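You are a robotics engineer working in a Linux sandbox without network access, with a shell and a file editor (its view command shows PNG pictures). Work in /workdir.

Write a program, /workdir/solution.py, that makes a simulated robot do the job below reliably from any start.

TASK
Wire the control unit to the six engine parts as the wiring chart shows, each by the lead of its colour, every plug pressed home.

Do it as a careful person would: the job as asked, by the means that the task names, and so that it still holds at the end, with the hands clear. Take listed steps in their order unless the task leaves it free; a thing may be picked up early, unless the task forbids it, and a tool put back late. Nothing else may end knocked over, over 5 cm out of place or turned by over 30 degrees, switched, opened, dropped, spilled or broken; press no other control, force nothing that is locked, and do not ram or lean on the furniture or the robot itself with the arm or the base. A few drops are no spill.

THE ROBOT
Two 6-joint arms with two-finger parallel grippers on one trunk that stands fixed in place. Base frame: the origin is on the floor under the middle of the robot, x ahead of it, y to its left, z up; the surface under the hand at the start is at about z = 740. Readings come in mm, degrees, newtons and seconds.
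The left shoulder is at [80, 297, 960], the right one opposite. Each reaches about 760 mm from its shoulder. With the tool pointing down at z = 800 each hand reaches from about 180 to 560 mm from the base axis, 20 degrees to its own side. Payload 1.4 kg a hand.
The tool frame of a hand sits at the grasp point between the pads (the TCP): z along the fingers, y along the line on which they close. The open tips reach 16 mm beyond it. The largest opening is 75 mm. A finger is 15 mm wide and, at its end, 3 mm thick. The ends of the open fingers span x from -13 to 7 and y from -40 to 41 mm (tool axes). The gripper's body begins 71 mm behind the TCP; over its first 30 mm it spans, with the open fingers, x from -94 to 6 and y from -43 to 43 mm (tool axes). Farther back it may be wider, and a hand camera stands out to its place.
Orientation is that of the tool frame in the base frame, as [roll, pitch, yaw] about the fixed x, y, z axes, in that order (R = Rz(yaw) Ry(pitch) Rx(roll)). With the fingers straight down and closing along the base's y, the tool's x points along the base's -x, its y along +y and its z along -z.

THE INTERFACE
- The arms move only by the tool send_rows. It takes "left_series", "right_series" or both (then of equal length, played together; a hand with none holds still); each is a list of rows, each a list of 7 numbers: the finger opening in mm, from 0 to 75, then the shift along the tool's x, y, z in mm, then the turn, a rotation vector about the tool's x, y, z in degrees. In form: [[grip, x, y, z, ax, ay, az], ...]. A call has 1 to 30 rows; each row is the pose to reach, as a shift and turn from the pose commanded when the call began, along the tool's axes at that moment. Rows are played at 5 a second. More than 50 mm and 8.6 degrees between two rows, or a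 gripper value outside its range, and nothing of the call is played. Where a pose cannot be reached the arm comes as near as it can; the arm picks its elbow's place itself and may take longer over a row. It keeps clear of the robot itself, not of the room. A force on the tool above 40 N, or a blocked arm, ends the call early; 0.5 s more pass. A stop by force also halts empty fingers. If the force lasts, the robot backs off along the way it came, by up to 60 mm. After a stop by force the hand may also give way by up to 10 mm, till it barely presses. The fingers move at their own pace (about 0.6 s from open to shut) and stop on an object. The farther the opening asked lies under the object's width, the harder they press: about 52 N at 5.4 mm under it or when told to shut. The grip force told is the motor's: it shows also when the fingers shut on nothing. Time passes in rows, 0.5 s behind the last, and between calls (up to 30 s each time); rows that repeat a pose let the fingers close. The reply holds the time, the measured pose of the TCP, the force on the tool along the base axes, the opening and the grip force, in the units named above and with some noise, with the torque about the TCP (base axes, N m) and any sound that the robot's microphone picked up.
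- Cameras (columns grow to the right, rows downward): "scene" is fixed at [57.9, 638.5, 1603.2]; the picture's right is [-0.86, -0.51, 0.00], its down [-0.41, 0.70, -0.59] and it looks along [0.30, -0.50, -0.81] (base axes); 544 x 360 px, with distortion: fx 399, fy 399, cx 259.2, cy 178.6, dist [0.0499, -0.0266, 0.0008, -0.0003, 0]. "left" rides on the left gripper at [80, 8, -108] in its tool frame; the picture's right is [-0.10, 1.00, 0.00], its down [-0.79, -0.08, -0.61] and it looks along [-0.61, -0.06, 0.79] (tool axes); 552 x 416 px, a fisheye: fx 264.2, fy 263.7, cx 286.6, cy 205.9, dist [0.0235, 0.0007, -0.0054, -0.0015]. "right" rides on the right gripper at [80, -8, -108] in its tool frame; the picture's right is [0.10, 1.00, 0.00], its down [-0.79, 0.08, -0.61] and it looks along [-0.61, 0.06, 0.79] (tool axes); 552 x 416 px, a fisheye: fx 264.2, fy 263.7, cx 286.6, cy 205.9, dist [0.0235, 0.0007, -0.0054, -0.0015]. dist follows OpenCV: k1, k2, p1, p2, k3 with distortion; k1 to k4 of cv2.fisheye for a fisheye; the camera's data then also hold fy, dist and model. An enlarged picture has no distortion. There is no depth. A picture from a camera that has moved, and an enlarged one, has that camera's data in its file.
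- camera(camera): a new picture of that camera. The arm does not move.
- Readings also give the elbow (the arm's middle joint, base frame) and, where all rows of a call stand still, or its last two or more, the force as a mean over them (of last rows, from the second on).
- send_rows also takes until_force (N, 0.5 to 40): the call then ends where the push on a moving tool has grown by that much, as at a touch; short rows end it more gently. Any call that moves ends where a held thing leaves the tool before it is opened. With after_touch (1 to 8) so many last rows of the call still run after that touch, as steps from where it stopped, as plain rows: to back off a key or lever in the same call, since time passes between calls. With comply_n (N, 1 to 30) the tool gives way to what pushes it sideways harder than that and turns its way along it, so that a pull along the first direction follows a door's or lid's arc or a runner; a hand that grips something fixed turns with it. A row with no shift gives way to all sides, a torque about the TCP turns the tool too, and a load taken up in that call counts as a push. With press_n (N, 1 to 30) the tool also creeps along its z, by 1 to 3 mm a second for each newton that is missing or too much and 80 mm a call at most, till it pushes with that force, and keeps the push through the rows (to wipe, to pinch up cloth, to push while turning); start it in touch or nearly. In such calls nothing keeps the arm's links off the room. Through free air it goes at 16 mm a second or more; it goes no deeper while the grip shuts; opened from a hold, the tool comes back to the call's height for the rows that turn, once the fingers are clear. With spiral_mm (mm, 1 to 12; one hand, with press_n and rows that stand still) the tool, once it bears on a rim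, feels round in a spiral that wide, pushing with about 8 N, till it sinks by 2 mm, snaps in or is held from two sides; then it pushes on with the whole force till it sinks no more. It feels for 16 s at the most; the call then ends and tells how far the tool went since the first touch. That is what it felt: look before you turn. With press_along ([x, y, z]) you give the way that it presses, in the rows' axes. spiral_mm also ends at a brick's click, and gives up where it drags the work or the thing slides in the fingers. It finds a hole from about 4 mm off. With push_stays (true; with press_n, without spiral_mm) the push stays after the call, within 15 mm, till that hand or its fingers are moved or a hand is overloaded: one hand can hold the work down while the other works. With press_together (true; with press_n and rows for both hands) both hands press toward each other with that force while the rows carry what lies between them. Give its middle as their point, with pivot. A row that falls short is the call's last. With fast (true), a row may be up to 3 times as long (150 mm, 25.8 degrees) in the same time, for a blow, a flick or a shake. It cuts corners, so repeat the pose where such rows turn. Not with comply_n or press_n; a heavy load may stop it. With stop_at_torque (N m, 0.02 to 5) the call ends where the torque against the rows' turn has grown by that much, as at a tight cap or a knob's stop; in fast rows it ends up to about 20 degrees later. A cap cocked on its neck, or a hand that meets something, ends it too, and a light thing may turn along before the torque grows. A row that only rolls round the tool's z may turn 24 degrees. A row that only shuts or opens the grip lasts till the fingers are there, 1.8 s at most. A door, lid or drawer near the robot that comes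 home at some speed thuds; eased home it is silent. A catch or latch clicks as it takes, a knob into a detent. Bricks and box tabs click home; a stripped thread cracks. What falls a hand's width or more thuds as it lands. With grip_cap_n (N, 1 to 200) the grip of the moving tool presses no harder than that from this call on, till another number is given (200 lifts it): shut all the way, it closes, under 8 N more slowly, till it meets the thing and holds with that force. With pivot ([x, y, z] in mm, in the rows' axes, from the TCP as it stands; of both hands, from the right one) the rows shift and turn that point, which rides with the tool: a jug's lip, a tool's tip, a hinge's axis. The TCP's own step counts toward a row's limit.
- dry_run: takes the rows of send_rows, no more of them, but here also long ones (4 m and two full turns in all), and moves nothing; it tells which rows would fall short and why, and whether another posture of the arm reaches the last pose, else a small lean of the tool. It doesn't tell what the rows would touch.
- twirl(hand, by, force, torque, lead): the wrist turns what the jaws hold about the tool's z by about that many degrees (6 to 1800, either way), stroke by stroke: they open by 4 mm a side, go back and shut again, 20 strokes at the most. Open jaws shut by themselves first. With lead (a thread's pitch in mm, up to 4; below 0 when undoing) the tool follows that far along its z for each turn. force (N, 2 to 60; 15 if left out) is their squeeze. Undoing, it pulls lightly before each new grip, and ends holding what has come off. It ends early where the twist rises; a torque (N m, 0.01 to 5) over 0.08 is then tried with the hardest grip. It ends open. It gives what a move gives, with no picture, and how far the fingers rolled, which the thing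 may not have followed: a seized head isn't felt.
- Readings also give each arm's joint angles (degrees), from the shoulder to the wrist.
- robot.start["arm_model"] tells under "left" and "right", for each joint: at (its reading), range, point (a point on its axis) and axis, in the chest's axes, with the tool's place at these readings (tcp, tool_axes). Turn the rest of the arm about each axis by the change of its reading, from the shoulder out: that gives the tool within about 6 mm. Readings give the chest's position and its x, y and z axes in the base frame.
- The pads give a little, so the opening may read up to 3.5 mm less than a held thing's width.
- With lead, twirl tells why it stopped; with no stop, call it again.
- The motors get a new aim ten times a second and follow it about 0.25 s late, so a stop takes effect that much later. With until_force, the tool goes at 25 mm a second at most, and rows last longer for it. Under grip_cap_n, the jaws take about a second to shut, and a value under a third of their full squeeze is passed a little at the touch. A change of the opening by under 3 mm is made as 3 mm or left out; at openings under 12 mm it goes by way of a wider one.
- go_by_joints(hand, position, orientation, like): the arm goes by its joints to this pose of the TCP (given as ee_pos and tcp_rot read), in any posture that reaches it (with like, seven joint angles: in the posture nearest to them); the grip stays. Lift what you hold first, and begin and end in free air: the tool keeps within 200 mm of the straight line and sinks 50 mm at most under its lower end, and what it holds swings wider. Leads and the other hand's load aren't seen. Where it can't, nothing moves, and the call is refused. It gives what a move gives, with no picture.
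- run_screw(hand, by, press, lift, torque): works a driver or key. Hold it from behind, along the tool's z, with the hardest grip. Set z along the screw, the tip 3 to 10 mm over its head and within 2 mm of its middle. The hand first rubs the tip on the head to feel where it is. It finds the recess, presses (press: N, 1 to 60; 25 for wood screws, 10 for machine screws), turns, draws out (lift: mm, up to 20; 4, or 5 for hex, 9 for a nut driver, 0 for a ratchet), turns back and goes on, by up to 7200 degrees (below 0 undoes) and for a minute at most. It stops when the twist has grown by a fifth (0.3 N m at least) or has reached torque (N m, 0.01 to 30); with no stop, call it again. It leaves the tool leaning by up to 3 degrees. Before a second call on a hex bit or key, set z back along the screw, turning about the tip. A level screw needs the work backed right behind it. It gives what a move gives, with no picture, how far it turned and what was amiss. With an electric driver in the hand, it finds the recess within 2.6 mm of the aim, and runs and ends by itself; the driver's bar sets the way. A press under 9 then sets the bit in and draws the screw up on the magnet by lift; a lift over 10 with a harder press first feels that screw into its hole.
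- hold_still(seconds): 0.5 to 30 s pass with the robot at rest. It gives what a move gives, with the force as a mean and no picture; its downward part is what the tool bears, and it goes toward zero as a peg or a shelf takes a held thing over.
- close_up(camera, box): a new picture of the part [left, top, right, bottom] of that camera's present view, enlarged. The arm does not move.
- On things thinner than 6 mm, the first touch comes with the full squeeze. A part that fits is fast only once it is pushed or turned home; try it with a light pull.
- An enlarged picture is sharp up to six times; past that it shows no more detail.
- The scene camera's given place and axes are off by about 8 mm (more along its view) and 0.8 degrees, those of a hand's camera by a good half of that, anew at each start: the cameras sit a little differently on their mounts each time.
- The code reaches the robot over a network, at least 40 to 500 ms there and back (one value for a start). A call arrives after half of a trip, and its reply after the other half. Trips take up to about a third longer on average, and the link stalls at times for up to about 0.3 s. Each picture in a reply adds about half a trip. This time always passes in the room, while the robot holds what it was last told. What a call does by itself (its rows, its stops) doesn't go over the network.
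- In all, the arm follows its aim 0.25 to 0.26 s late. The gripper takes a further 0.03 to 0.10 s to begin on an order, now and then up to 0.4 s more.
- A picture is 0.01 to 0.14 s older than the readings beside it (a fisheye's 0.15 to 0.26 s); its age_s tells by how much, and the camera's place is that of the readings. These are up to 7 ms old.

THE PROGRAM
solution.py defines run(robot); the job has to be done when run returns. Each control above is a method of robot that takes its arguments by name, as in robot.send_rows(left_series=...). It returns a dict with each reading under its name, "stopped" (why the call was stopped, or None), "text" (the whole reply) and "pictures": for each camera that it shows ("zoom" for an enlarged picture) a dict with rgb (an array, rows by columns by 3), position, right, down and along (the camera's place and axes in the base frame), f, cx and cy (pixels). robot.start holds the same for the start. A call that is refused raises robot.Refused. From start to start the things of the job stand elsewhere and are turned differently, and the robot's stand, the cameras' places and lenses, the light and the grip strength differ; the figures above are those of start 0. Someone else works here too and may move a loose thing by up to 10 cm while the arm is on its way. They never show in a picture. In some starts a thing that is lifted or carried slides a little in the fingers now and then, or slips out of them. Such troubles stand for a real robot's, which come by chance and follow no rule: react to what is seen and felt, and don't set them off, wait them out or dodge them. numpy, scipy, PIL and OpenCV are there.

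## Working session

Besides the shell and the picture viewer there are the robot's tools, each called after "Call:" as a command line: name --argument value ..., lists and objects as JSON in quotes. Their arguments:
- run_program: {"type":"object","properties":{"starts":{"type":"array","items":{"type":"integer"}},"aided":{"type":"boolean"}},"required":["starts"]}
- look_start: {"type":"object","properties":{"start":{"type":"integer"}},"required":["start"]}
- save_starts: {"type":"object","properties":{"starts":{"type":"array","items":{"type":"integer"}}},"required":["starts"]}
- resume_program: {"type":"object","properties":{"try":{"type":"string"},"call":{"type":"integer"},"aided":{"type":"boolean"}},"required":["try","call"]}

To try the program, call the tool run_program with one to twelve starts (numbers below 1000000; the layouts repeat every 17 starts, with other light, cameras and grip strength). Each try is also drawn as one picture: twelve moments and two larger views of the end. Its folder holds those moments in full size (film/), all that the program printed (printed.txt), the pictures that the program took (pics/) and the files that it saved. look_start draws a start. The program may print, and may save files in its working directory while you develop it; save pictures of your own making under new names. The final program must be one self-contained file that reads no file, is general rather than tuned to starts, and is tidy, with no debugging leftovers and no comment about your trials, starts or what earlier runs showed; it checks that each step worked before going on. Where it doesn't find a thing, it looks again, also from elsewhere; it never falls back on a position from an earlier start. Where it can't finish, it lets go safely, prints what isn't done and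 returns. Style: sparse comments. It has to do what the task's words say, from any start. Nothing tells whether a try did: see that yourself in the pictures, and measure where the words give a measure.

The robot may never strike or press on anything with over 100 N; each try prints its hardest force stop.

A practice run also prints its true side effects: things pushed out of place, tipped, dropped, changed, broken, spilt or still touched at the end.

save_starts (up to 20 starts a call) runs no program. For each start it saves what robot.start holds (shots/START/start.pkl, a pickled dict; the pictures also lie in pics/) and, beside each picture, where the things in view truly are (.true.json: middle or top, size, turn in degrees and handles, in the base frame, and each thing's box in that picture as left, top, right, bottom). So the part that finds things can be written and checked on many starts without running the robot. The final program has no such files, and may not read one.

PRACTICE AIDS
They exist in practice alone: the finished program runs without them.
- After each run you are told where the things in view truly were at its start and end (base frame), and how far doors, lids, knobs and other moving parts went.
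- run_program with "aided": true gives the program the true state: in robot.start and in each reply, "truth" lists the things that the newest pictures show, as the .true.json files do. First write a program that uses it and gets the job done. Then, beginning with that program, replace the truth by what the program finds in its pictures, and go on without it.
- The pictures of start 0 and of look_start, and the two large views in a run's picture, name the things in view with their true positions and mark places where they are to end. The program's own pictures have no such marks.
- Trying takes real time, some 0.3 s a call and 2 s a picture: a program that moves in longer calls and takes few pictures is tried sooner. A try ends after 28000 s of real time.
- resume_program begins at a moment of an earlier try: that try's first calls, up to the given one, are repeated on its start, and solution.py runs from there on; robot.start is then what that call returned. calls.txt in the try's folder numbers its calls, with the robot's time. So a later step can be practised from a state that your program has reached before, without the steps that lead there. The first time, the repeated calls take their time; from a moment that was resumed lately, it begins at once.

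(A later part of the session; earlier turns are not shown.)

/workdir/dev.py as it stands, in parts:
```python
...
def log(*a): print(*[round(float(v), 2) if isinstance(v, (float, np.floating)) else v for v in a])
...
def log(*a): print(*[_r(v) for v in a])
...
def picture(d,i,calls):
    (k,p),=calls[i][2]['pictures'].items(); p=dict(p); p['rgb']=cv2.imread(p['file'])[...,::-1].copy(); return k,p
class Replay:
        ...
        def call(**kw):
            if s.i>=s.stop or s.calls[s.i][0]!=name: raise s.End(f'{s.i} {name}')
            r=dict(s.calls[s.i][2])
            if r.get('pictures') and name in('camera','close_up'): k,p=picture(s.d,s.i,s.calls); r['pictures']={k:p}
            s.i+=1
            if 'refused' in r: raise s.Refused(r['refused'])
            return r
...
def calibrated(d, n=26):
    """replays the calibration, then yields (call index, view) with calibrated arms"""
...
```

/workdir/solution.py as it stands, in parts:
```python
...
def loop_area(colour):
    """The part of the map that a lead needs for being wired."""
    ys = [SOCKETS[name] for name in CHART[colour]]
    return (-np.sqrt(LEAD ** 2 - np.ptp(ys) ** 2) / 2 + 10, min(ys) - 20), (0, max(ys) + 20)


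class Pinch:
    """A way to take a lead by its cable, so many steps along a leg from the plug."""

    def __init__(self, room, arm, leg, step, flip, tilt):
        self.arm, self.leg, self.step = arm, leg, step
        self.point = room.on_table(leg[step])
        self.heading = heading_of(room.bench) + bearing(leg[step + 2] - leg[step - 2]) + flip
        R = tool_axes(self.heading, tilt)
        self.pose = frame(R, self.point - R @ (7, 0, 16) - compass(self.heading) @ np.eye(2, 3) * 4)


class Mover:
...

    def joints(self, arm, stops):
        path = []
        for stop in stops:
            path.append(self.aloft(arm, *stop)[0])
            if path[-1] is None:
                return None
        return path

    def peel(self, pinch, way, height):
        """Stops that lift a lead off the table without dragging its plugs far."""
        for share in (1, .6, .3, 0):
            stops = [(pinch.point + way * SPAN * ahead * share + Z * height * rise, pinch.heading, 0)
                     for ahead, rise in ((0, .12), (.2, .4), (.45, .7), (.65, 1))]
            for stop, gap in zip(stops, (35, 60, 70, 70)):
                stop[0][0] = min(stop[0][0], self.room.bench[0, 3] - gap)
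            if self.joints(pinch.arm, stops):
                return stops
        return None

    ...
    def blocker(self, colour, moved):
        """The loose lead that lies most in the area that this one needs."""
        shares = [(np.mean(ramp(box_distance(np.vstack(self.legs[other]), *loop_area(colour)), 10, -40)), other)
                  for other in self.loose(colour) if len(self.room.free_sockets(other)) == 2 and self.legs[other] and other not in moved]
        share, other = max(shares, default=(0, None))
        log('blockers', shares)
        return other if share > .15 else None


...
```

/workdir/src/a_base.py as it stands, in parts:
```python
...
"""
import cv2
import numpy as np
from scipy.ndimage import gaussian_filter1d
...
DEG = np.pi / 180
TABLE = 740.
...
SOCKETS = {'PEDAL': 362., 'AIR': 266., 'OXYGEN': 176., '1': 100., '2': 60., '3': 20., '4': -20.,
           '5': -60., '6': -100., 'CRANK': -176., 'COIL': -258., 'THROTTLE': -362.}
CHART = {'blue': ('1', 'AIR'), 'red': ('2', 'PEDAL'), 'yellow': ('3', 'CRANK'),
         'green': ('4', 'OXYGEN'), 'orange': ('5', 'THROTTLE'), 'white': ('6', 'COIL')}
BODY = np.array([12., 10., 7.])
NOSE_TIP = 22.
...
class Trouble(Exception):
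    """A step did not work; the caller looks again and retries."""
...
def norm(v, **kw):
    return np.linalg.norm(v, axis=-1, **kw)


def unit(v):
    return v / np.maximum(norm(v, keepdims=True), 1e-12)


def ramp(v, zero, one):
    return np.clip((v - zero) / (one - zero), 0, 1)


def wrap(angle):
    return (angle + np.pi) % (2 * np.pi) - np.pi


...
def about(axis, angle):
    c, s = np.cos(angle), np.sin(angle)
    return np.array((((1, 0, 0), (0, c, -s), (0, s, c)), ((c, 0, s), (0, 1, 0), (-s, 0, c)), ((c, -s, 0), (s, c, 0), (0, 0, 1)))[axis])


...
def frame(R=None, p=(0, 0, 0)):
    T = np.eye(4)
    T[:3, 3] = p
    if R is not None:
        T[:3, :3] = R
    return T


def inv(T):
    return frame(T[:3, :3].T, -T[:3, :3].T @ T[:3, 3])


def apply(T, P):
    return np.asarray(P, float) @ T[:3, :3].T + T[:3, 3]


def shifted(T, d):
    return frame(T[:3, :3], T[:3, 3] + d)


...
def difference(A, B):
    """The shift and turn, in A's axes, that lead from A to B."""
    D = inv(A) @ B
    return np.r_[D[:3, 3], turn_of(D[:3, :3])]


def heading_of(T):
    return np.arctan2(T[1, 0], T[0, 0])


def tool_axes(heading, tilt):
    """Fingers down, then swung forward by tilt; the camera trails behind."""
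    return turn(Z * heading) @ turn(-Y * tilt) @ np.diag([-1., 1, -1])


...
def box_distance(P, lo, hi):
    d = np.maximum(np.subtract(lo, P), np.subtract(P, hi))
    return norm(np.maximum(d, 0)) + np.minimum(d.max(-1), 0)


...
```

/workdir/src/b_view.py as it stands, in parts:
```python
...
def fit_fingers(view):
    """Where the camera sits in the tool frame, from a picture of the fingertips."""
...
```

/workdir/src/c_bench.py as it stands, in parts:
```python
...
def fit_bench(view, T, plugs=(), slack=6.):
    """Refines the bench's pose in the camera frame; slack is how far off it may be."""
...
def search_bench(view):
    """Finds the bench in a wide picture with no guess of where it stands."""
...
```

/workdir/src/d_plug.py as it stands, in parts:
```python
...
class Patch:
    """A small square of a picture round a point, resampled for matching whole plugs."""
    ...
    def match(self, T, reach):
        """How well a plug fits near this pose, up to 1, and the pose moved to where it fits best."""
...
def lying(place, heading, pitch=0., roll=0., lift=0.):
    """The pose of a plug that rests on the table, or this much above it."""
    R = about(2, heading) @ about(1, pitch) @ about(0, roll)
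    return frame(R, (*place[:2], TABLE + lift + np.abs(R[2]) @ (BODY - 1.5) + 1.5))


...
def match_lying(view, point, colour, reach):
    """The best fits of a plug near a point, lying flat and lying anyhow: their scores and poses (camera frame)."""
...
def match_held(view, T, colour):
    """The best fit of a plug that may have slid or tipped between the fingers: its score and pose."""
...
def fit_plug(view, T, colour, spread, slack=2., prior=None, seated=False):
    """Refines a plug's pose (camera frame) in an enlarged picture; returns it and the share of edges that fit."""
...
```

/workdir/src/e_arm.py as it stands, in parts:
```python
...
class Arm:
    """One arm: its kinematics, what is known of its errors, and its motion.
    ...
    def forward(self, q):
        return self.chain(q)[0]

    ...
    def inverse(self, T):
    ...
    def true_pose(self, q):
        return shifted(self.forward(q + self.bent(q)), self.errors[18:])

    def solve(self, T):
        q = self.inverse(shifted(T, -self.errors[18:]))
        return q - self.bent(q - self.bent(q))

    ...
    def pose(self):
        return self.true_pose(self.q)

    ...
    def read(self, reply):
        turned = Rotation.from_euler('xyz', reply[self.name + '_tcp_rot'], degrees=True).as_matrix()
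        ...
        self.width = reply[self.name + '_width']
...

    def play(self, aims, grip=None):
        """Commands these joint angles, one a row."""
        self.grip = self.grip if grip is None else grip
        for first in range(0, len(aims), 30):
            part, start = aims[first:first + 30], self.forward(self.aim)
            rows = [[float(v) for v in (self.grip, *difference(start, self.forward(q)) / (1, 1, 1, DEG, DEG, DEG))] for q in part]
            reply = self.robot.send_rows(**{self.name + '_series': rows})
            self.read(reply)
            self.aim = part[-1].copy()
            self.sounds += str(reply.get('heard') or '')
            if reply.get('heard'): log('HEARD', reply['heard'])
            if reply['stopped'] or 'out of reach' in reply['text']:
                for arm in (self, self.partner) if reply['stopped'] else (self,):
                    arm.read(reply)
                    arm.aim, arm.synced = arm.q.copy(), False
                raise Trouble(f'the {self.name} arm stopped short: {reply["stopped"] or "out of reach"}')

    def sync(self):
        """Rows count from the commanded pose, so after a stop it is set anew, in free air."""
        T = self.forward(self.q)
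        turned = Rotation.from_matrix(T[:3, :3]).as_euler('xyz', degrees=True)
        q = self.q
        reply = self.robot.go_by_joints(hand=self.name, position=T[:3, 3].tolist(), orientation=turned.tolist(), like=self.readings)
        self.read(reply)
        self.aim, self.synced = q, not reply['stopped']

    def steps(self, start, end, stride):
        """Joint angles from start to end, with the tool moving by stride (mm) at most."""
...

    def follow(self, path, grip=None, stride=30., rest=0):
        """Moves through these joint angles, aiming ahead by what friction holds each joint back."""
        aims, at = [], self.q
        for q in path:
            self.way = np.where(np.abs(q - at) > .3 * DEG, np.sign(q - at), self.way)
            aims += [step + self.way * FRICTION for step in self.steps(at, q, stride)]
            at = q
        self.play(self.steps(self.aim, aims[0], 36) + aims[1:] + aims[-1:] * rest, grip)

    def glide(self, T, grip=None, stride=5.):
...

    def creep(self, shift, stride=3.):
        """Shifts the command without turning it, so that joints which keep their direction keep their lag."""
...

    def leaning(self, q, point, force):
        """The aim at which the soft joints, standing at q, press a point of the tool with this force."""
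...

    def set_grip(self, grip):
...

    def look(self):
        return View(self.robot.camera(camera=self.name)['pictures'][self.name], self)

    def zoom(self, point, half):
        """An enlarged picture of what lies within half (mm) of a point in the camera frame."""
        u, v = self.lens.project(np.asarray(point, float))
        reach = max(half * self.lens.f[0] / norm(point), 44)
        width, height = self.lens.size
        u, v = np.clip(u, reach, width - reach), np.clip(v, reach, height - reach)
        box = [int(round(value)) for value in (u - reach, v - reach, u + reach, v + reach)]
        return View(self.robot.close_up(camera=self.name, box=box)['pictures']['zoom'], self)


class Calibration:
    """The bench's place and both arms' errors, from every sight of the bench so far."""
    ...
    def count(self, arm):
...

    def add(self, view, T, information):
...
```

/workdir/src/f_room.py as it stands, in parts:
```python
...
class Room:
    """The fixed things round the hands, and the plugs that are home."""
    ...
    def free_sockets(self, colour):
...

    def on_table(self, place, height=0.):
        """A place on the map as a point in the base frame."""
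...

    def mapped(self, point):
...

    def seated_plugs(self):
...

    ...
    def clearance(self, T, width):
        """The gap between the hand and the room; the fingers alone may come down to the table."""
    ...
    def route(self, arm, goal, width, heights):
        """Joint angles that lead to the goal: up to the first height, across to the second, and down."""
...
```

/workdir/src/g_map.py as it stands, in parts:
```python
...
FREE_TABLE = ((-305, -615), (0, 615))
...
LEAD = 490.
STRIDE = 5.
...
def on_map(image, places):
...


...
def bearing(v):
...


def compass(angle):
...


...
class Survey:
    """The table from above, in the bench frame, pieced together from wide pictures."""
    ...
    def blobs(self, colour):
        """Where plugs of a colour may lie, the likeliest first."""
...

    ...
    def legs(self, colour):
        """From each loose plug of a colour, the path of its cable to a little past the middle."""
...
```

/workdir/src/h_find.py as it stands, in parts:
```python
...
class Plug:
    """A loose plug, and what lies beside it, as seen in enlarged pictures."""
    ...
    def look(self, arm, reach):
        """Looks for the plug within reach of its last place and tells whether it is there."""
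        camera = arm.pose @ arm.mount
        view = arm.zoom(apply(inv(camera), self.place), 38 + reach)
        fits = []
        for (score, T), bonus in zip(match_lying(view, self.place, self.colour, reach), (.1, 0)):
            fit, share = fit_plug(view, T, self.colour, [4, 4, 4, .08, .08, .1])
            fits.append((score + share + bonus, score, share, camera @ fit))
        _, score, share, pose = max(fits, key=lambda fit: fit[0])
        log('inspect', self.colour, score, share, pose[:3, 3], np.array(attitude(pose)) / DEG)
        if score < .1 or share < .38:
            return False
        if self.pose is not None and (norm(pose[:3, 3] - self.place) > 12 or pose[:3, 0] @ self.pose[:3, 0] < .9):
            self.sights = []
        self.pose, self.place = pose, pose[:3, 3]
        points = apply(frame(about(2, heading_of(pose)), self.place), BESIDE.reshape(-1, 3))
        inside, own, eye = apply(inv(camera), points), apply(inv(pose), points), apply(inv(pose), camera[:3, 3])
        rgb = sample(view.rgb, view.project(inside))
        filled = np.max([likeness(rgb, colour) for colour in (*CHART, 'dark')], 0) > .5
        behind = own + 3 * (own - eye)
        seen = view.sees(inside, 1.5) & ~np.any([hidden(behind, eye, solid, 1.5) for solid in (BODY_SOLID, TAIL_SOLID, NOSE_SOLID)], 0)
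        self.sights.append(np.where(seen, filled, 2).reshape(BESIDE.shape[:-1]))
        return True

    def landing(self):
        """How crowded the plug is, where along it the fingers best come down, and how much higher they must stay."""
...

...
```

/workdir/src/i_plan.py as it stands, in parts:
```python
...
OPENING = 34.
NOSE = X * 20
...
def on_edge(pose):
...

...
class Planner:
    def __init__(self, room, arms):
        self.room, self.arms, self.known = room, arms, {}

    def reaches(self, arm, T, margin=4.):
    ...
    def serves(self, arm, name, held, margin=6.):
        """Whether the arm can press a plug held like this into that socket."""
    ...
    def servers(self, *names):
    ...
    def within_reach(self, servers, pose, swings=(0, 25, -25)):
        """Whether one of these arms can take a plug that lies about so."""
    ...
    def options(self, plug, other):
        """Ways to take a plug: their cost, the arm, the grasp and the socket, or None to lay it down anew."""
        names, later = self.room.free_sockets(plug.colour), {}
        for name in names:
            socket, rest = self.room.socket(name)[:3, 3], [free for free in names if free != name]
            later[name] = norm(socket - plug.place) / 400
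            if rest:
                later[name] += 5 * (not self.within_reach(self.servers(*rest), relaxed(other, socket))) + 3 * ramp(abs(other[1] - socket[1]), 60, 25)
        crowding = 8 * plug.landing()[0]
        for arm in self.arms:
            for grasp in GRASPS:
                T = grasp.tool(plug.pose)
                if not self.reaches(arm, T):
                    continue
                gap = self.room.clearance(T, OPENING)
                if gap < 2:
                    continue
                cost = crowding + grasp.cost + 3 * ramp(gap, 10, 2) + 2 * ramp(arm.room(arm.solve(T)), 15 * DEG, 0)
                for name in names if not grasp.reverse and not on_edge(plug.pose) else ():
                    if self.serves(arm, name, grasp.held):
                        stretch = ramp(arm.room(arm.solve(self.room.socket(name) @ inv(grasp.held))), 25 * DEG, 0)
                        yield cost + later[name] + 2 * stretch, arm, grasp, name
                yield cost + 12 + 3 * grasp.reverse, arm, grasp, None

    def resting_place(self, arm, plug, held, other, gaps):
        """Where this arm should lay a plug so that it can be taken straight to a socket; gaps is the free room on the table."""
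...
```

```bash
cd /workdir && cat > src/j_lay.py <<'E'
# ---------------------------------------------------------------- moving leads by their cables

ORDER = ['red', 'blue', 'green', 'yellow', 'orange', 'white']
PINCH_OPENING = 22.
PINCH_POINT = np.array([2., 0, 13])
HAIRPIN = 225.
SPLAY = 33.


def loop_area(colour):
    """The part of the map that a lead needs for being wired."""
    ys = [SOCKETS[name] for name in CHART[colour]]
    return (-np.sqrt(LEAD ** 2 - np.ptp(ys) ** 2) / 2 + 10, min(ys) - 20), (0, max(ys) + 20)


class Pinch:
    """A way to take a lead by its cable, so many steps along a leg from the plug."""

    def __init__(self, room, arm, leg, step, heading, tilt, plugs):
        self.arm, self.shape, self.length = arm, leg[step - 2:step + 3], step * STRIDE
        self.place, self.point = leg[step], room.on_table(leg[step])
        self.heading, self.toward = heading_of(room.bench) + heading, unit(room.on_table(plugs) - self.point)
        self.angle = wrap(bearing(self.toward) - self.heading)
        R = tool_axes(self.heading, tilt)
        corner = (7, 0, 16) if tilt > 0 else (-4.3, 0, 16)
        self.pose = frame(R, self.point - R @ corner - np.sign(tilt) * 4 * np.r_[compass(self.heading), 0])


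class Mover:
    """Plans how a loose lead is lifted by its middle and laid out elsewhere, or the free end of one that is plugged in."""

    def __init__(self, planner, survey):
        self.planner, self.room, self.survey = planner, planner.room, survey
        self.legs = {colour: survey.legs(colour) for colour in CHART if self.room.free_sockets(colour)}
        self.loose = [colour for colour, legs in self.legs.items() if legs and len(self.room.free_sockets(colour)) == 2]

    def lies_over(self, upper, lower):
        def dense(legs):
            share = np.arange(0, 1, .2)[:, None, None]
            return np.vstack([(leg[:-1] + share * np.diff(leg, axis=0)).reshape(-1, 2) for leg in legs]
                             + [leg[0] + np.arange(1, 14)[:, None] * unit(leg[0] - leg[2]) for leg in legs])

        a, b = dense(self.legs[upper]), dense(self.legs[lower])
        shared = a[norm(a[:, None] - b).min(1) < 1.5]
        votes = on_map(self.survey.cables[upper], shared) - on_map(self.survey.cables[lower], shared) if len(shared) else [0]
        if len(shared): log('over', upper, lower, len(shared), np.sum(votes))
        return np.sum(votes) > .3

    def uppermost(self, colour, below=()):
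        """The lead to move first so that this one comes free."""
        above = [other for other in self.loose if other not in (colour, *below) and self.lies_over(other, colour)]
        return self.uppermost(above[0], (colour, *below)) if above else colour

    def blockers(self, colour):
        """The loose leads in the area that this one needs, the worst first."""
        shares = [(np.mean(ramp(box_distance(np.vstack(self.legs[other]), *loop_area(colour)), 10, -40)), other)
                  for other in self.loose if other != colour]
        log('blockers', [share for share in shares if share[0] > 0])
        return [other for share, other in sorted(shares, reverse=True) if share > .15]

    def pinches(self, arm, colour, avoid):
        """The best pinch with the plugs to the tool's left, and the best with them to its right, and their costs."""
        own, gaps = self.survey.cables[colour], self.survey.gaps(set(CHART) - {colour})
        wanted, span = (LEAD / 2, 125) if colour in self.loose else (90, 70)
        sites = []
        for leg in self.legs[colour]:
            seen = on_map(own, leg)
            for step in range(9, len(leg) - 2):
                place, off, along = leg[step], abs(step * STRIDE - wanted), bearing(leg[step + 2] - leg[step - 2])
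                if off <= span and seen[step - 2:step + 3].mean() > .45 and seen[5:step].mean() > .5:
                    beside = leg[step - 1:step + 2, None] + np.array([-15, -10, 10, 15])[:, None] * compass(along + np.pi / 2)
                    sites.append((off / 20 + 9 * ramp(on_map(gaps, place), 24, 8) + 5 * on_map(own, beside).max()
                                  + 9 * ramp(box_distance(place, *FREE_TABLE), -14, -2)
                                  + 3 * sum(norm(place - other) < 15 for other in avoid), leg, step, along))
        best, plugs = {}, np.mean([leg[0] for leg in self.legs[colour]], 0)
        for cost, leg, step, along in sorted(sites, key=lambda site: site[0]):
            for heading in (along, along + np.pi):
                for tilt in (10, 2, 20, 30, -8, -16):
                    pinch, price = Pinch(self.room, arm, leg, step, heading, tilt * DEG, plugs), cost + abs(tilt - 10) / 20
                    if (price < best.get(pinch.angle > 0, [np.inf])[0] and self.planner.reaches(arm, pinch.pose, 3)
                            and self.room.clearance(pinch.pose, PINCH_OPENING) > 5):
                        best[pinch.angle > 0] = price, pinch
        return best.values()

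    def joints(self, arm, stops):
        """Joint angles that hold a cable at these points and headings, the tool swung outward as far as needed."""
        path = []
        for point, heading in stops:
            azimuth = bearing(point - arm.base)
            for swing in (*range(0, 56, 5), -10, -20):
                R = tool_axes(azimuth, swing * DEG) @ about(2, azimuth - heading)
                T = frame(R, point - R @ PINCH_POINT)
                q = arm.solve(T)
                if arm.room(q) > (8 if 0 <= swing < 40 else 4) * DEG and self.room.clearance(T, PINCH_OPENING) > 8:
                    path.append(q)
                    break
            else:
                return None
        return path

    def peel(self, pinch, length):
        """Stops that lift a lead off the table without dragging its plugs far."""
        for share in (1, .6, .3, 0):
            stops = [(pinch.point + pinch.toward * length * ahead * share + Z * min(length + 78, 370) * rise, pinch.heading)
                     for ahead, rise in ((0, .12), (.2, .4), (.45, .7), (.65, 1))]
            for (point, _), gap in zip(stops, (35, 60, 70, 70)):
                point[0] = np.clip(point[0], self.room.bench[0, 3] + FREE_TABLE[0][0] + gap, self.room.bench[0, 3] - gap)
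            if self.joints(pinch.arm, stops):
                return stops
        return None

    def laying(self, pinch, top, end, heading, length):
        """Stops from the lifted lead on: across, then down and backward so that it comes to lie straight."""
        heading, end = heading_of(self.room.bench) + heading, self.room.on_table(end)
        down = [(end + np.r_[compass(heading) * ahead, rise], heading - pinch.angle) for ahead, rise in
                ((length + 15, top[2] - TABLE), (length + 15, length + 40), (.75 * length, .72 * length), (.2 * length, .25 * length), (0, 12))]
        azimuths = [bearing(top + (down[0][0] - top) * k / 3 - pinch.arm.base) for k in range(4)]
        twists = wrap(np.array([pinch.heading - azimuths[0], down[0][1] - azimuths[3]]))
        return [(top + (down[0][0] - top) * k / 3, azimuths[k] + np.interp(k, (0, 3), twists)) for k in (1, 2)] + down

    def layouts(self, colour, length, staged):
        """Every way to lay a lead out: where the pinch ends, the heading from there to the plugs, and its cost."""
        grid = np.mgrid[-280:-49:15, -590:591:15, 0:360:10].reshape(3, -1).T
        end, heading = grid[:, :2].astype(float), wrap(grid[:, 2] * DEG)
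        keep = box_distance(end + (length + 15) * compass(heading), (-262, -570), (-55, 570)) < 0
        end, heading, splay = end[keep], heading[keep], SPLAY * (colour in self.loose)

        def area(alongs, sides):
            return np.stack([end + along * compass(heading) + side * compass(heading + np.pi / 2) for along in alongs for side in sides], 1)

        plugs = area(length + np.array([-30, -5, 20]), (-splay - 12, -splay + 10, splay - 10, splay + 12))
        whole, middle = np.concatenate([plugs, area(np.linspace(0, length - 50, 6), (-.8 * splay, .8 * splay))], 1), plugs.mean(1)
        earlier, later = ([other for other in part if other in self.legs] for part in (ORDER[:ORDER.index(colour)], ORDER[ORDER.index(colour) + 1:]))
        sockets = np.array([(-35, SOCKETS[name]) for name in self.room.free_sockets(colour)])
        far, gaps = norm(end[:, None] - sockets), self.survey.gaps(set(CHART) - {colour})
        cost = 3 * ramp(box_distance(whole, (-305, -615), (0, 615)).max(1), -30, 0)
        for others, weight in ((earlier, 6), (later, 2)):
            covered = ramp(on_map(self.survey.gaps(others), whole), 25, 5)
            cost += weight * (covered.mean(1) + covered.max(1) / 2)
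        if not staged:
            needed = np.max([ramp(box_distance(whole, *loop_area(other)), 10, -40) for other in earlier] + [0 * whole[..., 0]], 0)
            return end, heading, cost + 12 * needed.mean(1) + 2 * ramp(on_map(gaps, end), 40, 10) + far.mean(1) / (400 if earlier else 80)
        raised = np.array([(x, SOCKETS[name]) for name in self.room.seated for x in (-40, -80)] + [(1e3, 0)])
        room = on_map(gaps, plugs)
        cost += (6 * ramp(room, 24, 2).mean(1) + 2 * ramp(room.min(1), 20, 0) + 3 * ramp(norm(middle[:, None] - raised).min(1), 60 + splay, 30)
                 + 4 * ramp(plugs[..., 0].max(1), -60, -20) + 2 * ramp(np.abs(heading), 45 * DEG, 120 * DEG)
                 + 3 * ramp(far.min(1), 220, 400) + far.mean(1) / 200 + norm(middle[:, None] - sockets).min(1) / 200)
        for name in set(CHART[colour]) & set(self.room.seated):
            start = np.array([-60, SOCKETS[name]])
            cost += (50 * ramp(np.maximum(norm(middle - start) + 40, norm(end - start)), LEAD - length - 110, LEAD - length - 60)
                     + 3 * ramp(norm(middle - start) - norm(end - start), 0, -length))
        return end, heading, cost

    def wirable(self, colour, middle, heading):
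        """Whether plugs that lie so can be taken straight to their sockets."""
        names = sorted(self.room.free_sockets(colour), key=SOCKETS.get)
        places = [middle + side * SPLAY * (len(names) - 1) * compass(heading + np.pi / 2) for side in (-1, 1)]
        return all(self.planner.within_reach(self.planner.servers(name), lying(self.room.on_table(place), heading_of(self.room.bench) + heading), (0, 15, -15))
                   for name, place in zip(names, places))

    def plan(self, colour, staged, avoid):
        """The best move of a lead, to be wired from there or to wait there: the pinch and the joint angles, or None."""
        best = np.inf, None
        for arm in self.planner.arms:
            for price, pinch in self.pinches(arm, colour, avoid):
                length = HAIRPIN + abs(pinch.length - LEAD / 2) if colour in self.loose else pinch.length
                lift = self.peel(pinch, length)
                if not lift:
                    continue
                ends, headings, costs = self.layouts(colour, length, staged)
                reached = [apply(self.room.bench, np.c_[ends + ahead * compass(headings), 0 * headings]) - arm.base for ahead in (0, length + 15)]
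                possible = np.all([(np.abs(norm(point[:, :2]) - middle) < span) & (arm.side * bearing(point) > -55 * DEG)
                                   & (np.abs(wrap(headings - pinch.angle - bearing(point))) < 110 * DEG)
                                   for point, middle, span in zip(reached, (340, 380), (125, 190))], 0)
                for index in sorted(np.nonzero(possible & (price + costs < min(best[0], 30)))[0], key=costs.__getitem__)[:1500]:
                    end, heading = ends[index], headings[index]
                    middle = end + length * compass(heading)
                    path = (not staged or self.wirable(colour, middle, heading)) and self.joints(arm, self.laying(pinch, lift[-1][0], end, heading, length)[::-1])
                    if path:
                        pinch.goal = end, heading / DEG, length, price, costs[index]
                        best = price + costs[index], (pinch, self.joints(arm, lift) + path[::-1], middle)
                        break
        return best[1]


E
python3 - <<'E'
p='/workdir/src/e_arm.py'; s=open(p).read()
s=s.replace('''    def play(self, aims, grip=None):''','''    def call(self, control, **arguments):
        try:
            reply = getattr(self.robot, control)(**arguments)
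        except self.robot.Refused as refusal:
            raise Trouble(f'the {self.name} arm refused: {refusal}') from None
        self.sounds += str(reply.get('heard') or '')
        if reply.get('heard'): log('HEARD', reply['heard'])
        return reply

    def heard(self, sound):
        """Whether this sound has come since the last time of asking."""
        came, self.sounds = sound in self.sounds, self.sounds.replace(sound, '')
        return came

    def play(self, aims, grip=None):''')
s=s.replace('''self.robot.send_rows(**{self.name + '_series': rows})''','''self.call('send_rows', **{self.name + '_series': rows})''')
s=s.replace('''            self.sounds += str(reply.get('heard') or '')
            if reply.get('heard'): log('HEARD', reply['heard'])
            if reply['stopped']''','''            if reply['stopped']''')
s=s.replace("self.robot.go_by_joints(hand","self.call('go_by_joints', hand").replace("self.robot.camera(camera","self.call('camera', camera").replace("self.robot.close_up(camera","self.call('close_up', camera")
s=s.replace('''        self.grip = self.grip if grip is None else grip
''','''        self.grip = self.grip if grip is None else grip
        aims = [step for a, b in zip([self.aim] + aims, aims) for step in self.steps(a, b, 40)]
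''')
s=s.replace("self.play(self.steps(self.aim, aims[0], 36) + aims[1:] + aims[-1:] * rest, grip)","self.play(aims + aims[-1:] * rest, grip)")
open(p,'w').write(s)

p='/workdir/src/i_plan.py'; s=open(p).read()
a=s.index("        names, later = "); b=s.index("        crowding = 8")
s=s[:a]+'''        names, later = self.room.free_sockets(plug.colour), {}
        for name in names:
            socket, rest = self.room.socket(name, 30)[:3, 3], [free for free in names if free != name]
            later[name] = norm(socket - plug.place) / 400
            if rest and other is not None:
                bend = apply(plug.pose, -X * LEAD / 2)
                sweep, passed = (wrap(bearing(point - bend) - heading_of(plug.pose)) for point in (socket, other.place))
                later[name] += (4 * ramp(sweep * np.sign(passed) - abs(passed), -15 * DEG, 0) + 4 * ramp(norm(socket - other.place), 280, 420)
                                + 3 * (not self.within_reach(self.servers(*rest), other.pose, (0, 10, -10))) - 2 * other.landing()[0])
'''+s[b:]
open(p,'w').write(s)

p='/workdir/src/h_find.py'; s=open(p).read()
s=s.replace('''        fits = []
        for (score, T), bonus in zip(match_lying(view, self.place, self.colour, reach), (.1, 0)):
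''','''        starts, fits = list(match_lying(view, self.place, self.colour, reach)), []
        if self.pose is not None:
            T = inv(camera) @ self.pose
            starts.append(Patch(view, T[:3, 3], self.colour).match(T, 4))
        for (score, T), bonus in zip(starts, (.1, 0, .05)):
''')
s=s.replace("if score < .1 or share < .38:","if score + share < .55 or share < .35:")
open(p,'w').write(s)
E
cat > src/k_job.py <<'E'
# ---------------------------------------------------------------- the job

DEPTH = 12.5
SEEN_OFF = np.array([2., -.3, -1.2])
STATIONS = (460, 230, 0, -230, -460)


class Job:
    def __init__(self, robot):
        self.arms = left, right = [Arm(robot, name) for name in ('left', 'right')]
        left.partner, right.partner = right, left
        self.calibration = Calibration(self.arms)
        self.room = Room(self.calibration)
        self.planner = Planner(self.room, self.arms)
        self.parked, self.active = set(), None
        self.map = self.staged = None
        self.expected, self.tried = {}, []
        self.counts = Counter()
        self.plug = self.held = self.other = None

    # ---- getting about and looking

    def travel(self, arm, goal, grip=None):
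        if arm.partner not in self.parked:
            self.park(arm.partner)
        self.parked.discard(arm)
        self.active = arm
        if arm.room(arm.solve(goal)) < 0:
            raise Trouble(f'the {arm.name} arm cannot reach that far')
        arm.follow(self.room.route(arm, goal, max(arm.width, grip or 0), (130, 130)), grip, rest=1)
        if not arm.synced and goal[2, 3] > TABLE + 120:
            arm.sync()

    def park(self, arm):
        goal = frame(tool_axes(25 * DEG * arm.side, 12 * DEG), (290, 440 * arm.side, 1010))
        arm.follow(self.room.route(arm, goal, arm.width, (150, 150)))
        self.parked.add(arm)

    def sight(self, arm, slack):
        """Adds a sight of the bench to the calibration, if it is seen well."""
        view = arm.look()
        if not self.calibration.count(arm):
            T, information, share = search_bench(view) or (None, None, 0)
        else:
            T = fit_bench(view, inv(view.pose) @ self.room.bench, self.room.seated_plugs(), slack)[0]
            T, information, share = fit_bench(view, T, self.room.seated_plugs(), 4)
        if self.room.bench is not None and T is not None: log('sight', share, difference(self.room.bench, view.pose @ T) / (1, 1, 1, DEG, DEG, DEG))
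        if share > .45:
            self.calibration.add(view, T, information)

    def calibrate(self, arm):
        s = arm.side
        for x, y, z in ((350, 50 + 100 * s, 945), (320, 50 + 160 * s, 920), (380, 50 + 60 * s, 975), (330, 200 * s, 960)):
            self.travel(arm, frame(tool_axes(0, 38 * DEG), (x, y, z)), 75)
            self.sight(arm, 20)
            if arm not in self.calibration.fingers:
                place, share = fit_fingers(arm.zoom(apply(inv(arm.mount), (0, 0, 5)), 55))
                log('fingers', share, place)
                if share > .5:
                    self.calibration.fingers[arm] = place
            if self.calibration.count(arm) and arm in self.calibration.fingers:
                break
        else:
            raise Trouble(f'the {arm.name} camera does not make out the bench')
        for p, heading, tilt, slack in (((-180, 200 * s, 150), 0, 42, 20), ((-130, -30 * s, 120), 45, 40, 12),
                                        ((-130, 30 * s, 120), -45, 40, 8), ((-100, 110 * s, 180), 0, 15, 8)):
            p = apply(self.room.bench, p) - Y * (self.room.bench[1, 3] - 150 * s) * .5
            goal = frame(tool_axes(heading * DEG, tilt * DEG), p)
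            if arm.room(arm.solve(goal)) > 0:
                self.travel(arm, goal)
                self.sight(arm, slack)

    def overlook(self, y):
        """Takes a camera to where it looks down on the table round this y of the map."""
        x, y, _ = self.room.on_table((-265, np.clip(y, -480, 480)))
        arm = self.active if y * self.active.side > 40 else self.arms[int(y < 0)]
        for tilt, ahead in ((8, 0), (12, 0), (16, 20), (20, 30), (16, 60), (20, 80), (28, 0)):
            goal = frame(tool_axes(0, tilt * DEG), (x + ahead, y, 985))
            if arm.room(arm.solve(goal)) > 4 * DEG:
                break
        self.travel(arm, goal, 75)
        return arm

    def survey(self, stations=STATIONS):
        self.map = Survey(self.room)
        for y in stations[::self.active.side]:
            self.map.add(self.overlook(y).look())
        return self.map

    def locate(self, colour):
        """The loose plugs of a colour."""
        wanted, plugs = len(self.room.free_sockets(colour)), []
        for stations in [self.expected.get(colour, 0.)], STATIONS:
            for full, place in self.survey(stations).blobs(colour)[:wanted + 2]:
                plug = Plug(colour, self.room.on_table(place, BODY[2]))
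                if len(plugs) == wanted or full < .55 and plugs or any(norm(plug.place - other.place) < 16 for other in plugs):
                    continue
                arm = self.active if abs(self.active.pose[1, 3] - plug.place[1]) < 170 else self.overlook(place[1])
                if plug.look(arm, 14) and all(norm(plug.place - other.place) > 12 for other in plugs):
                    plugs.append(plug)
            if len(plugs) == wanted:
                break
        return plugs

    # ---- leads

    def haul(self, arm, corners, colour, least, stride):
        """Follows a path with a lead in the fingers, as long as it stays there and comes along freely."""
        path = [q for a, b in zip([arm.q] + corners, corners) for q in arm.steps(a, b, stride)]
        for first in range(0, len(path), 5):
            part = path[first:first + 5]
            arm.follow(part, stride=40)
            lag = norm(arm.pose[:3, 3] - arm.true_pose(part[-1])[:3, 3])
            if lag > 12: log('lag', lag, arm.force)
            if arm.width < least:
                raise Trouble(f'the {colour} lead slipped out of the fingers')
            if lag > 20:
                arm.follow(path[max(first - 3, 0):first + 4][::-1], stride=36)
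                raise Trouble(f'the {colour} lead is caught')

    def move_lead(self, colour, pinch, path, middle):
        arm = pinch.arm
        self.tried.append(pinch.place)
        self.travel(arm, shifted(pinch.pose, Z * 48), PINCH_OPENING)
        near = Survey(self.room)
        near.add(arm.look())
        shifts = np.mgrid[-14:15, -14:15].reshape(2, -1).T
        fits = on_map(cv2.GaussianBlur(near.cables[colour], (0, 0), 1), pinch.shape + shifts[:, None]).mean(1) - norm(shifts) / 100
        log('recentre', fits.max(), shifts[fits.argmax()])
        if fits.max() < .35:
            raise Trouble(f'the {colour} lead is no longer there')
        goal = shifted(pinch.pose, self.room.bench[:3, :2] @ shifts[fits.argmax()])
        arm.glide(shifted(goal, Z * 30), stride=7)
        for rise in (16, 6, -2.5):
            arm.creep(goal[:3, 3] + Z * rise - arm.pose[:3, 3], 4)
        arm.set_grip(0)
        log('pinch', arm.width, arm.pose[:3, 3] - goal[:3, 3])
        if not .7 < arm.width < 5.5:
            raise Trouble(f'the fingers did not get the {colour} cable alone')
        self.expected[colour] = middle[1]
        self.haul(arm, path[:7], colour, .4, 24)
        arm.play([arm.aim] * 4)
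        arm.follow(path[7:], stride=16, rest=1)
        self.tried.pop()
        self.let_go(arm, PINCH_OPENING)

    def arrange(self, colour):
        """Makes one move toward this lead's lying on top, ready to be wired, with no other lead in its area."""
        mover = Mover(self.planner, self.survey())
        if not mover.legs[colour]:
            raise Trouble(f'no loose {colour} plug in sight')
        self.expected[colour] = mover.legs[colour][0][0, 1]
        blockers = mover.blockers(colour) if colour in mover.loose else []
        for other in blockers + [colour]:
            first = mover.uppermost(other)
            if (first != colour or other != colour) and self.counts['cleared', colour, first] < 2:
                self.counts['cleared', colour, first] += 1
                move = mover.plan(first, False, self.tried)
                if move:
                    log('PLAN park', first, move[0].arm.name, move[0].place, move[0].goal)
                    return self.move_lead(first, *move)
        self.counts['staged', colour] += 1
        move = mover.plan(colour, True, self.tried)
        if move or self.counts['staged', colour] > 2:
            self.staged = colour
        move = move or mover.plan(colour, False, self.tried)
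        if not move:
            self.staged = colour
            raise Trouble(f'no way to move the {colour} lead')
        log('PLAN stage', colour, self.staged, move[0].arm.name, move[0].place, move[0].goal)
        self.move_lead(colour, *move)

    # ---- plugs

    def pick(self, arm, plug, grasp, repeats):
        """Takes a plug and lifts it clear of the table."""
        def tool(rise, offset=0.):
            T = shifted(grasp.tool(plug.pose), Z * rise + unit(plug.pose[:3, 0] * (1, 1, 0)) * offset)
            if self.room.clearance(T, OPENING) < -1:
                raise Trouble(f'no room for the hand at the {plug.colour} plug')
            return T

        self.travel(arm, tool(48), OPENING)
        if not plug.look(arm, 14):
            raise Trouble(f'the {plug.colour} plug is no longer there')
        arm.glide(tool(34), stride=7)
        arm.creep(tool(22)[:3, 3] - arm.pose[:3, 3], 5)
        if not plug.look(arm, 6) or norm(difference(arm.pose, tool(22))[3:]) > 15 * DEG:
            raise Trouble(f'the {plug.colour} plug has moved')
        crowding, offset, rise = plug.landing()
        if repeats:
            offset, rise = (offset, -24, 0, 22)[repeats % 4], 4
        if offset:
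            arm.creep(tool(20, offset)[:3, 3] - arm.pose[:3, 3], 5)
        for goal in [tool(rise + 9, offset), tool(rise, offset)] + [tool(rise, offset / 3)] * bool(offset):
            arm.creep(goal[:3, 3] - arm.pose[:3, 3], 4)
        for _ in range(3):
            miss = tool(rise)[:3, 3] - arm.pose[:3, 3]
            if norm(miss * (1, 1, 1.6)) < 2.5 or arm.pose[2, 3] - arm.true_pose(arm.aim)[2, 3] > 14:
                break
            arm.creep(miss)
        log('down', crowding, offset, rise, difference(plug.pose, shifted(plug.pose, arm.pose[:3, 3] - tool(rise)[:3, 3]))[:3], arm.force)
        if tool(rise)[2, 3] - arm.pose[2, 3] < -4:
            raise Trouble(f'the fingers do not get down beside the {plug.colour} plug')
        held = inv(arm.pose) @ plug.pose
        arm.set_grip(0)
        log('grip', arm.width)
        if not (17.5 < arm.width < 20.3 or 11.5 < arm.width < 14.5):
            raise Trouble(f'the {plug.colour} plug is not held squarely')
        along = unit(held[:3, 0] * (1, 0, 1))
        across = np.c_[along, Y, np.cross(along, Y)] @ about(0, np.pi / 2 * (arm.width < 16))
        self.plug, self.held = plug, frame(across, held[:3, 3] * (1, 0, 1))
        nose = apply(inv(self.room.bench), apply(plug.pose, X * NOSE_TIP))[0]
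        back = -plug.pose[:3, 0] * 26 * (plug.covered() or offset < 0) - X * max(nose + 42, 0)
        if norm(back):
            arm.creep(back * (1, 1, 0) + Z * 7, 7)
        arm.creep(Z * 45, 9)
        self.check_held(arm, arm.zoom(apply(inv(arm.mount), self.held[:3, 3]), 40))

    def check_held(self, arm, view):
        """Measures how the plug sits between the fingers."""
        T = inv(arm.mount) @ self.held
        spread = [8, .7, 8, .02, .1, .02] if arm.width > 16 else [8, 8, .7, .02, .02, .1]
        score, start = match_held(view, T, self.plug.colour)
        fits = [fit_plug(view, pose, self.plug.colour, spread, 2, frame(pose[:3, :3], T[:3, 3])) for pose in (T, start)]
        fit, share = fits[int(fits[1][1] > fits[0][1] + .03)]
        log('held', score, fits[0][1], fits[1][1], difference(T, fit) / (1, 1, 1, DEG, DEG, DEG), arm.width)
        if arm.width < 10 or score + share < .5 or share < .33:
            raise Trouble(f'the {self.plug.colour} plug does not sit in the fingers')
        self.held = arm.mount @ fit

    def carry(self, arm, goal):
        self.haul(arm, self.room.route(arm, goal, OPENING, (100, 100)), self.plug.colour, 10, 22)

    def lay_down(self, arm):
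        colour = self.plug.colour
        goal = self.planner.resting_place(arm, self.plug, self.held, self.other, self.map.gaps(set(CHART) - {colour}))
        place = (goal @ self.held)[:3, 3]
        log('lay', self.room.mapped(place), heading_of(goal @ self.held) / DEG)
        self.carry(arm, shifted(goal, Z * 30))
        for rise in (12, 1.5):
            arm.creep(goal[:3, 3] + Z * rise - arm.pose[:3, 3], 5)
        self.expected[colour] = self.room.mapped(place)[1]
        self.let_go(arm)

    def let_go(self, arm, grip=OPENING - 3):
        self.plug = None
        arm.set_grip(grip)
        arm.creep(Z * 45 - X * 10, 8)

    def measure(self, arm, name, socket):
        """Measures the socket's place and the plug's seat in the fingers in one enlarged picture."""
        camera, mouth = arm.pose @ arm.mount, frame(p=Y * SOCKETS[name])
        view = arm.zoom((apply(inv(camera) @ socket, Z * 4) + apply(inv(arm.mount), self.held[:3, 3])) / 2, 44)
        self.check_held(arm, view)
        bench = socket @ inv(mouth)
        T, _, share = fit_bench(view, inv(camera) @ bench, self.room.seated_plugs() + [inv(bench) @ arm.pose @ self.held], 3)
        log('bench', share, difference(socket, camera @ T @ mouth) / (1, 1, 1, DEG, DEG, DEG))
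        if share > .4:
            socket = frame(socket[:3, :3], (camera @ T @ mouth)[:3, 3])
        log('nose', self.nose(arm, socket), difference(socket, arm.pose @ self.held)[3:] / DEG, arm.force)
        return socket

    def nose(self, arm, socket):
        """How far the nose is into the socket, to its left and above its middle."""
        return apply(inv(socket) @ arm.pose @ self.held, X * NOSE_TIP) - SEEN_OFF

    def press(self, arm, start, depths, forces):
        """Presses along the socket, one row for each depth beyond the start and its force."""
        way, point = self.room.bench[:3, 0], apply(self.held, NOSE)
        aims = [arm.leaning(arm.inverse(shifted(start, way * depth)), point, way * force) for depth, force in zip(depths, forces)]
        before = arm.pose
        try:
            arm.play(aims)
        except Trouble as trouble:
            log('press stop', trouble)
        log('press', max(forces), arm.pose[:3, 3] - before[:3, 3], arm.force, 'snap' in arm.sounds and 'snap')

    def entered(self, arm, socket):
        depth, side, up = self.nose(arm, socket)
        return depth > 0 and abs(side) < 2.2 and abs(up) < 1.6

    def insert(self, arm, name):
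        socket = self.room.bench @ frame(p=Y * SOCKETS[name])
        # The approach slants where the first joint would otherwise stand still, within its play.
        azimuth = arm.solve(self.room.socket(name) @ inv(self.held))[0]
        slant = np.copysign(max(.4 - abs(azimuth), 0), azimuth)

        def target(gap):
            return np.array([-gap, slant * max(gap - 3, 0), -.2])

        def tool(gap):
            return socket @ frame(p=target(gap) - X * NOSE_TIP) @ inv(self.held)

        def advance(gap, gain=1.):
            arm.creep(socket[:3, :3] @ ((target(gap) - self.nose(arm, socket)) * (1, gain, gain)))

        self.carry(arm, tool(64))
        self.sight(arm, 5)
        socket = self.measure(arm, name, self.room.bench @ frame(p=Y * SOCKETS[name]))
        arm.heard('snap')
        for _ in range(4):
            if not self.planner.serves(arm, name, self.held, 2):
                break
            arm.glide(tool(48), stride=4)
            advance(35)
            for gap, gain in ((23, 1), (12, .9), (3.5, .8)):
                socket = self.measure(arm, name, socket)
                advance(gap, gain)
            socket = self.measure(arm, name, socket)
            if np.abs(self.nose(arm, socket)[1:]).max() < 2.4:
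                advance(-1.5, .8)
                log('touch', self.nose(arm, socket))
                start = arm.forward(arm.aim)
                self.press(arm, start, np.linspace(0, 2, 6), (1, 2, 3, 4, 5, 5))
                socket = self.measure(arm, name, socket)
                if not self.entered(arm, socket):
                    self.press(arm, start, (1, 0, 0), (3, 1, 0))
                elif self.press_home(arm, name, socket, start):
                    self.room.seated[name] = self.plug.colour
                    return self.let_go(arm)
                else:
                    break
            for gap in (10, 60):
                arm.creep(socket[:3, 0] * (-gap - self.nose(arm, socket)[0]), 3 if gap < 20 else 8)
            arm.glide(tool(64))
        raise Trouble(f'the {self.plug.colour} plug does not go into socket {name}')

    def press_home(self, arm, name, socket, start):
        """Presses harder and harder until the plug snaps in, and tells whether it did."""
        for top in (22, 28, 34):
            way = np.clip(DEPTH - self.nose(arm, socket)[0], 3, 9)
            rising, falling = np.linspace(6, top, 7), np.linspace(top, 0, 7)[1:]
            self.press(arm, start, np.r_[np.linspace(2, way, 7), [way] * 9], np.r_[rising, top, top, falling, 0])
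            if arm.heard('snap'):
                return True
            socket, start = self.measure(arm, name, socket), arm.forward(arm.q)
            if not self.entered(arm, socket):
                return False
        return self.nose(arm, socket)[0] > DEPTH - 2

    def advance(self, colour):
        """Takes the next step toward wiring a lead."""
        whole = len(self.room.free_sockets(colour)) == 2
        if whole and self.staged != colour:
            return self.arrange(colour)
        options, plugs = [], self.locate(colour)
        for plug in plugs:
            other = next((other for other in plugs if other is not plug), None)
            repeats = sum(norm(place - self.room.mapped(plug.place)) < 15 for place in self.tried)
            options += [(cost + 3 * repeats, plug, other, repeats, *way) for cost, *way in self.planner.options(plug, other)]
        cost, plug, other, repeats, arm, grasp, name = min(options, key=lambda option: option[0], default=[np.inf] + [None] * 6)
        log('best', cost, name)
        if cost > 9 and (not options or self.counts['staged', colour] < 3 + self.counts['failed', colour] / 2 and not on_edge(plug.pose)):
            self.staged = None
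            return self.arrange(colour)
        log('PLAN', colour, self.room.mapped(plug.place), heading_of(plug.pose) / DEG, arm.name, grasp.name, name, cost)
        seats = [self.room.socket(name)[:3, 3] for name in CHART[colour] if name in self.room.seated]
        self.other = (seats + [(other or plug).place])[0]
        self.tried.append(self.room.mapped(plug.place))
        self.pick(arm, plug, grasp, repeats)
        self.tried.pop()
        if name is None or arm.width < 16 or not self.planner.serves(arm, name, self.held, 2):
            return self.lay_down(arm)
        self.insert(arm, name)
        log('SEATED', name)
        self.expected[colour] = self.room.mapped(self.other)[1]
        self.tried.clear()

    def recover(self):
        """Lays down what the hand holds and lifts it clear."""
        arm = self.active
        if self.plug is not None and arm.width > 10:
            with suppress(Trouble):
                gap = apply(inv(self.room.bench) @ arm.pose @ self.held, X * NOSE_TIP)[0]
                if gap > -45:
                    arm.creep(-self.room.bench[:3, 0] * (gap + 45), 4)
                return self.lay_down(arm)
        if arm.grip < 10 and arm.width > .4 and arm.pose[2, 3] > TABLE + 35:
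            place = np.clip(self.room.mapped(arm.pose[:3, 3]), (-230, -540), (-110, 540))
            path = Mover.joints(self, arm, [(self.room.on_table(place, 25), heading_of(arm.pose) + np.pi)])
            if path:
                arm.follow(path, stride=15)
        if arm.grip < 10 or arm.pose[2, 3] < TABLE + 60:
            self.let_go(arm)

    def work(self):
        for arm in self.arms[::-1]:
            self.calibrate(arm)
        log('BENCH', self.room.bench[:3, 3])
        for _ in range(60):
            left = [colour for colour in ORDER if self.room.free_sockets(colour) and self.counts['failed', colour] < 8]
            if not left:
                break
            colour = min(left, key=lambda colour: self.counts['failed', colour] // 5)
            try:
                self.advance(colour)
            except Trouble as trouble:
                log('TROUBLE', trouble)
                self.counts['failed', colour] += 1
                try:
                    self.recover()
                except Trouble as trouble:
                    log('TROUBLE in recover', trouble)
        for arm in self.arms:
            self.park(arm)
        print('seated', len(self.room.seated), [(key[1], n) for key, n in self.counts.items() if key[0] == 'failed'])


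def run(robot):
    Job(robot).work()
E
python3 - <<'E'
p='/workdir/src/a_base.py'; s=open(p).read()
s=s.replace('import cv2\n','from collections import Counter\nfrom contextlib import suppress\n\nimport cv2\n'); open(p,'w').write(s)
# joints() belongs to the room
p='/workdir/src/j_lay.py'; s=open(p).read()
a=s.index('    def joints'); b=s.index('    def peel'); body=s[a:b]; s=s[:a]+s[b:]
body=body.replace('def joints(self, arm, stops)','def dangling(room, arm, stops)').replace('self.room','room')
body=''.join(l[4:] if l.startswith('    ') else l for l in body.splitlines(True))
s=s.replace('class Pinch:',body+'\nclass Pinch:').replace('self.joints(','dangling(self.room, ')
open(p,'w').write(s)
p='/workdir/src/k_job.py'; s=open(p).read(); s=s.replace('Mover.joints(self, ','dangling(self.room, '); open(p,'w').write(s)
E
cat > t37.py <<'E'
from dev import *
for d in sys.argv[1:]:
    job,gen=calibrated(d); n0=job.robot.i
    idx=[i for i,c in enumerate(job.robot.calls) if c[0]=='camera' and i>=n0][:5]
    sv=Survey(job.room)
    for i,v in gen(idx): sv.add(v)
    keep=log; log=lambda *a:None; m=Mover(job.planner,sv); log=keep
    print(d,m.blockers('red'),[m.uppermost(c) for c in ORDER])
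    for c,st in (('white',False),('green',False),('orange',False),('red',True),('blue',True),('yellow',True)):
        t=time.time(); mv=m.plan(c,st,[]); log(c,mv and (mv[0].arm.name,mv[0].place,mv[0].goal),time.time()-t)
E
python3 t37.py 021_start0 021_start1 021_start2 021_start11 022_start8 022_start5 2>&1 | cut -c1-150
```

```text
Traceback (most recent call last):
  File "/workdir/t37.py", line 3, in <module>
    job,gen=calibrated(d); n0=job.robot.i
                              ^^^^^^^^^
AttributeError: 'Job' object has no attribute 'robot'. Did you mean: 'room'?
```

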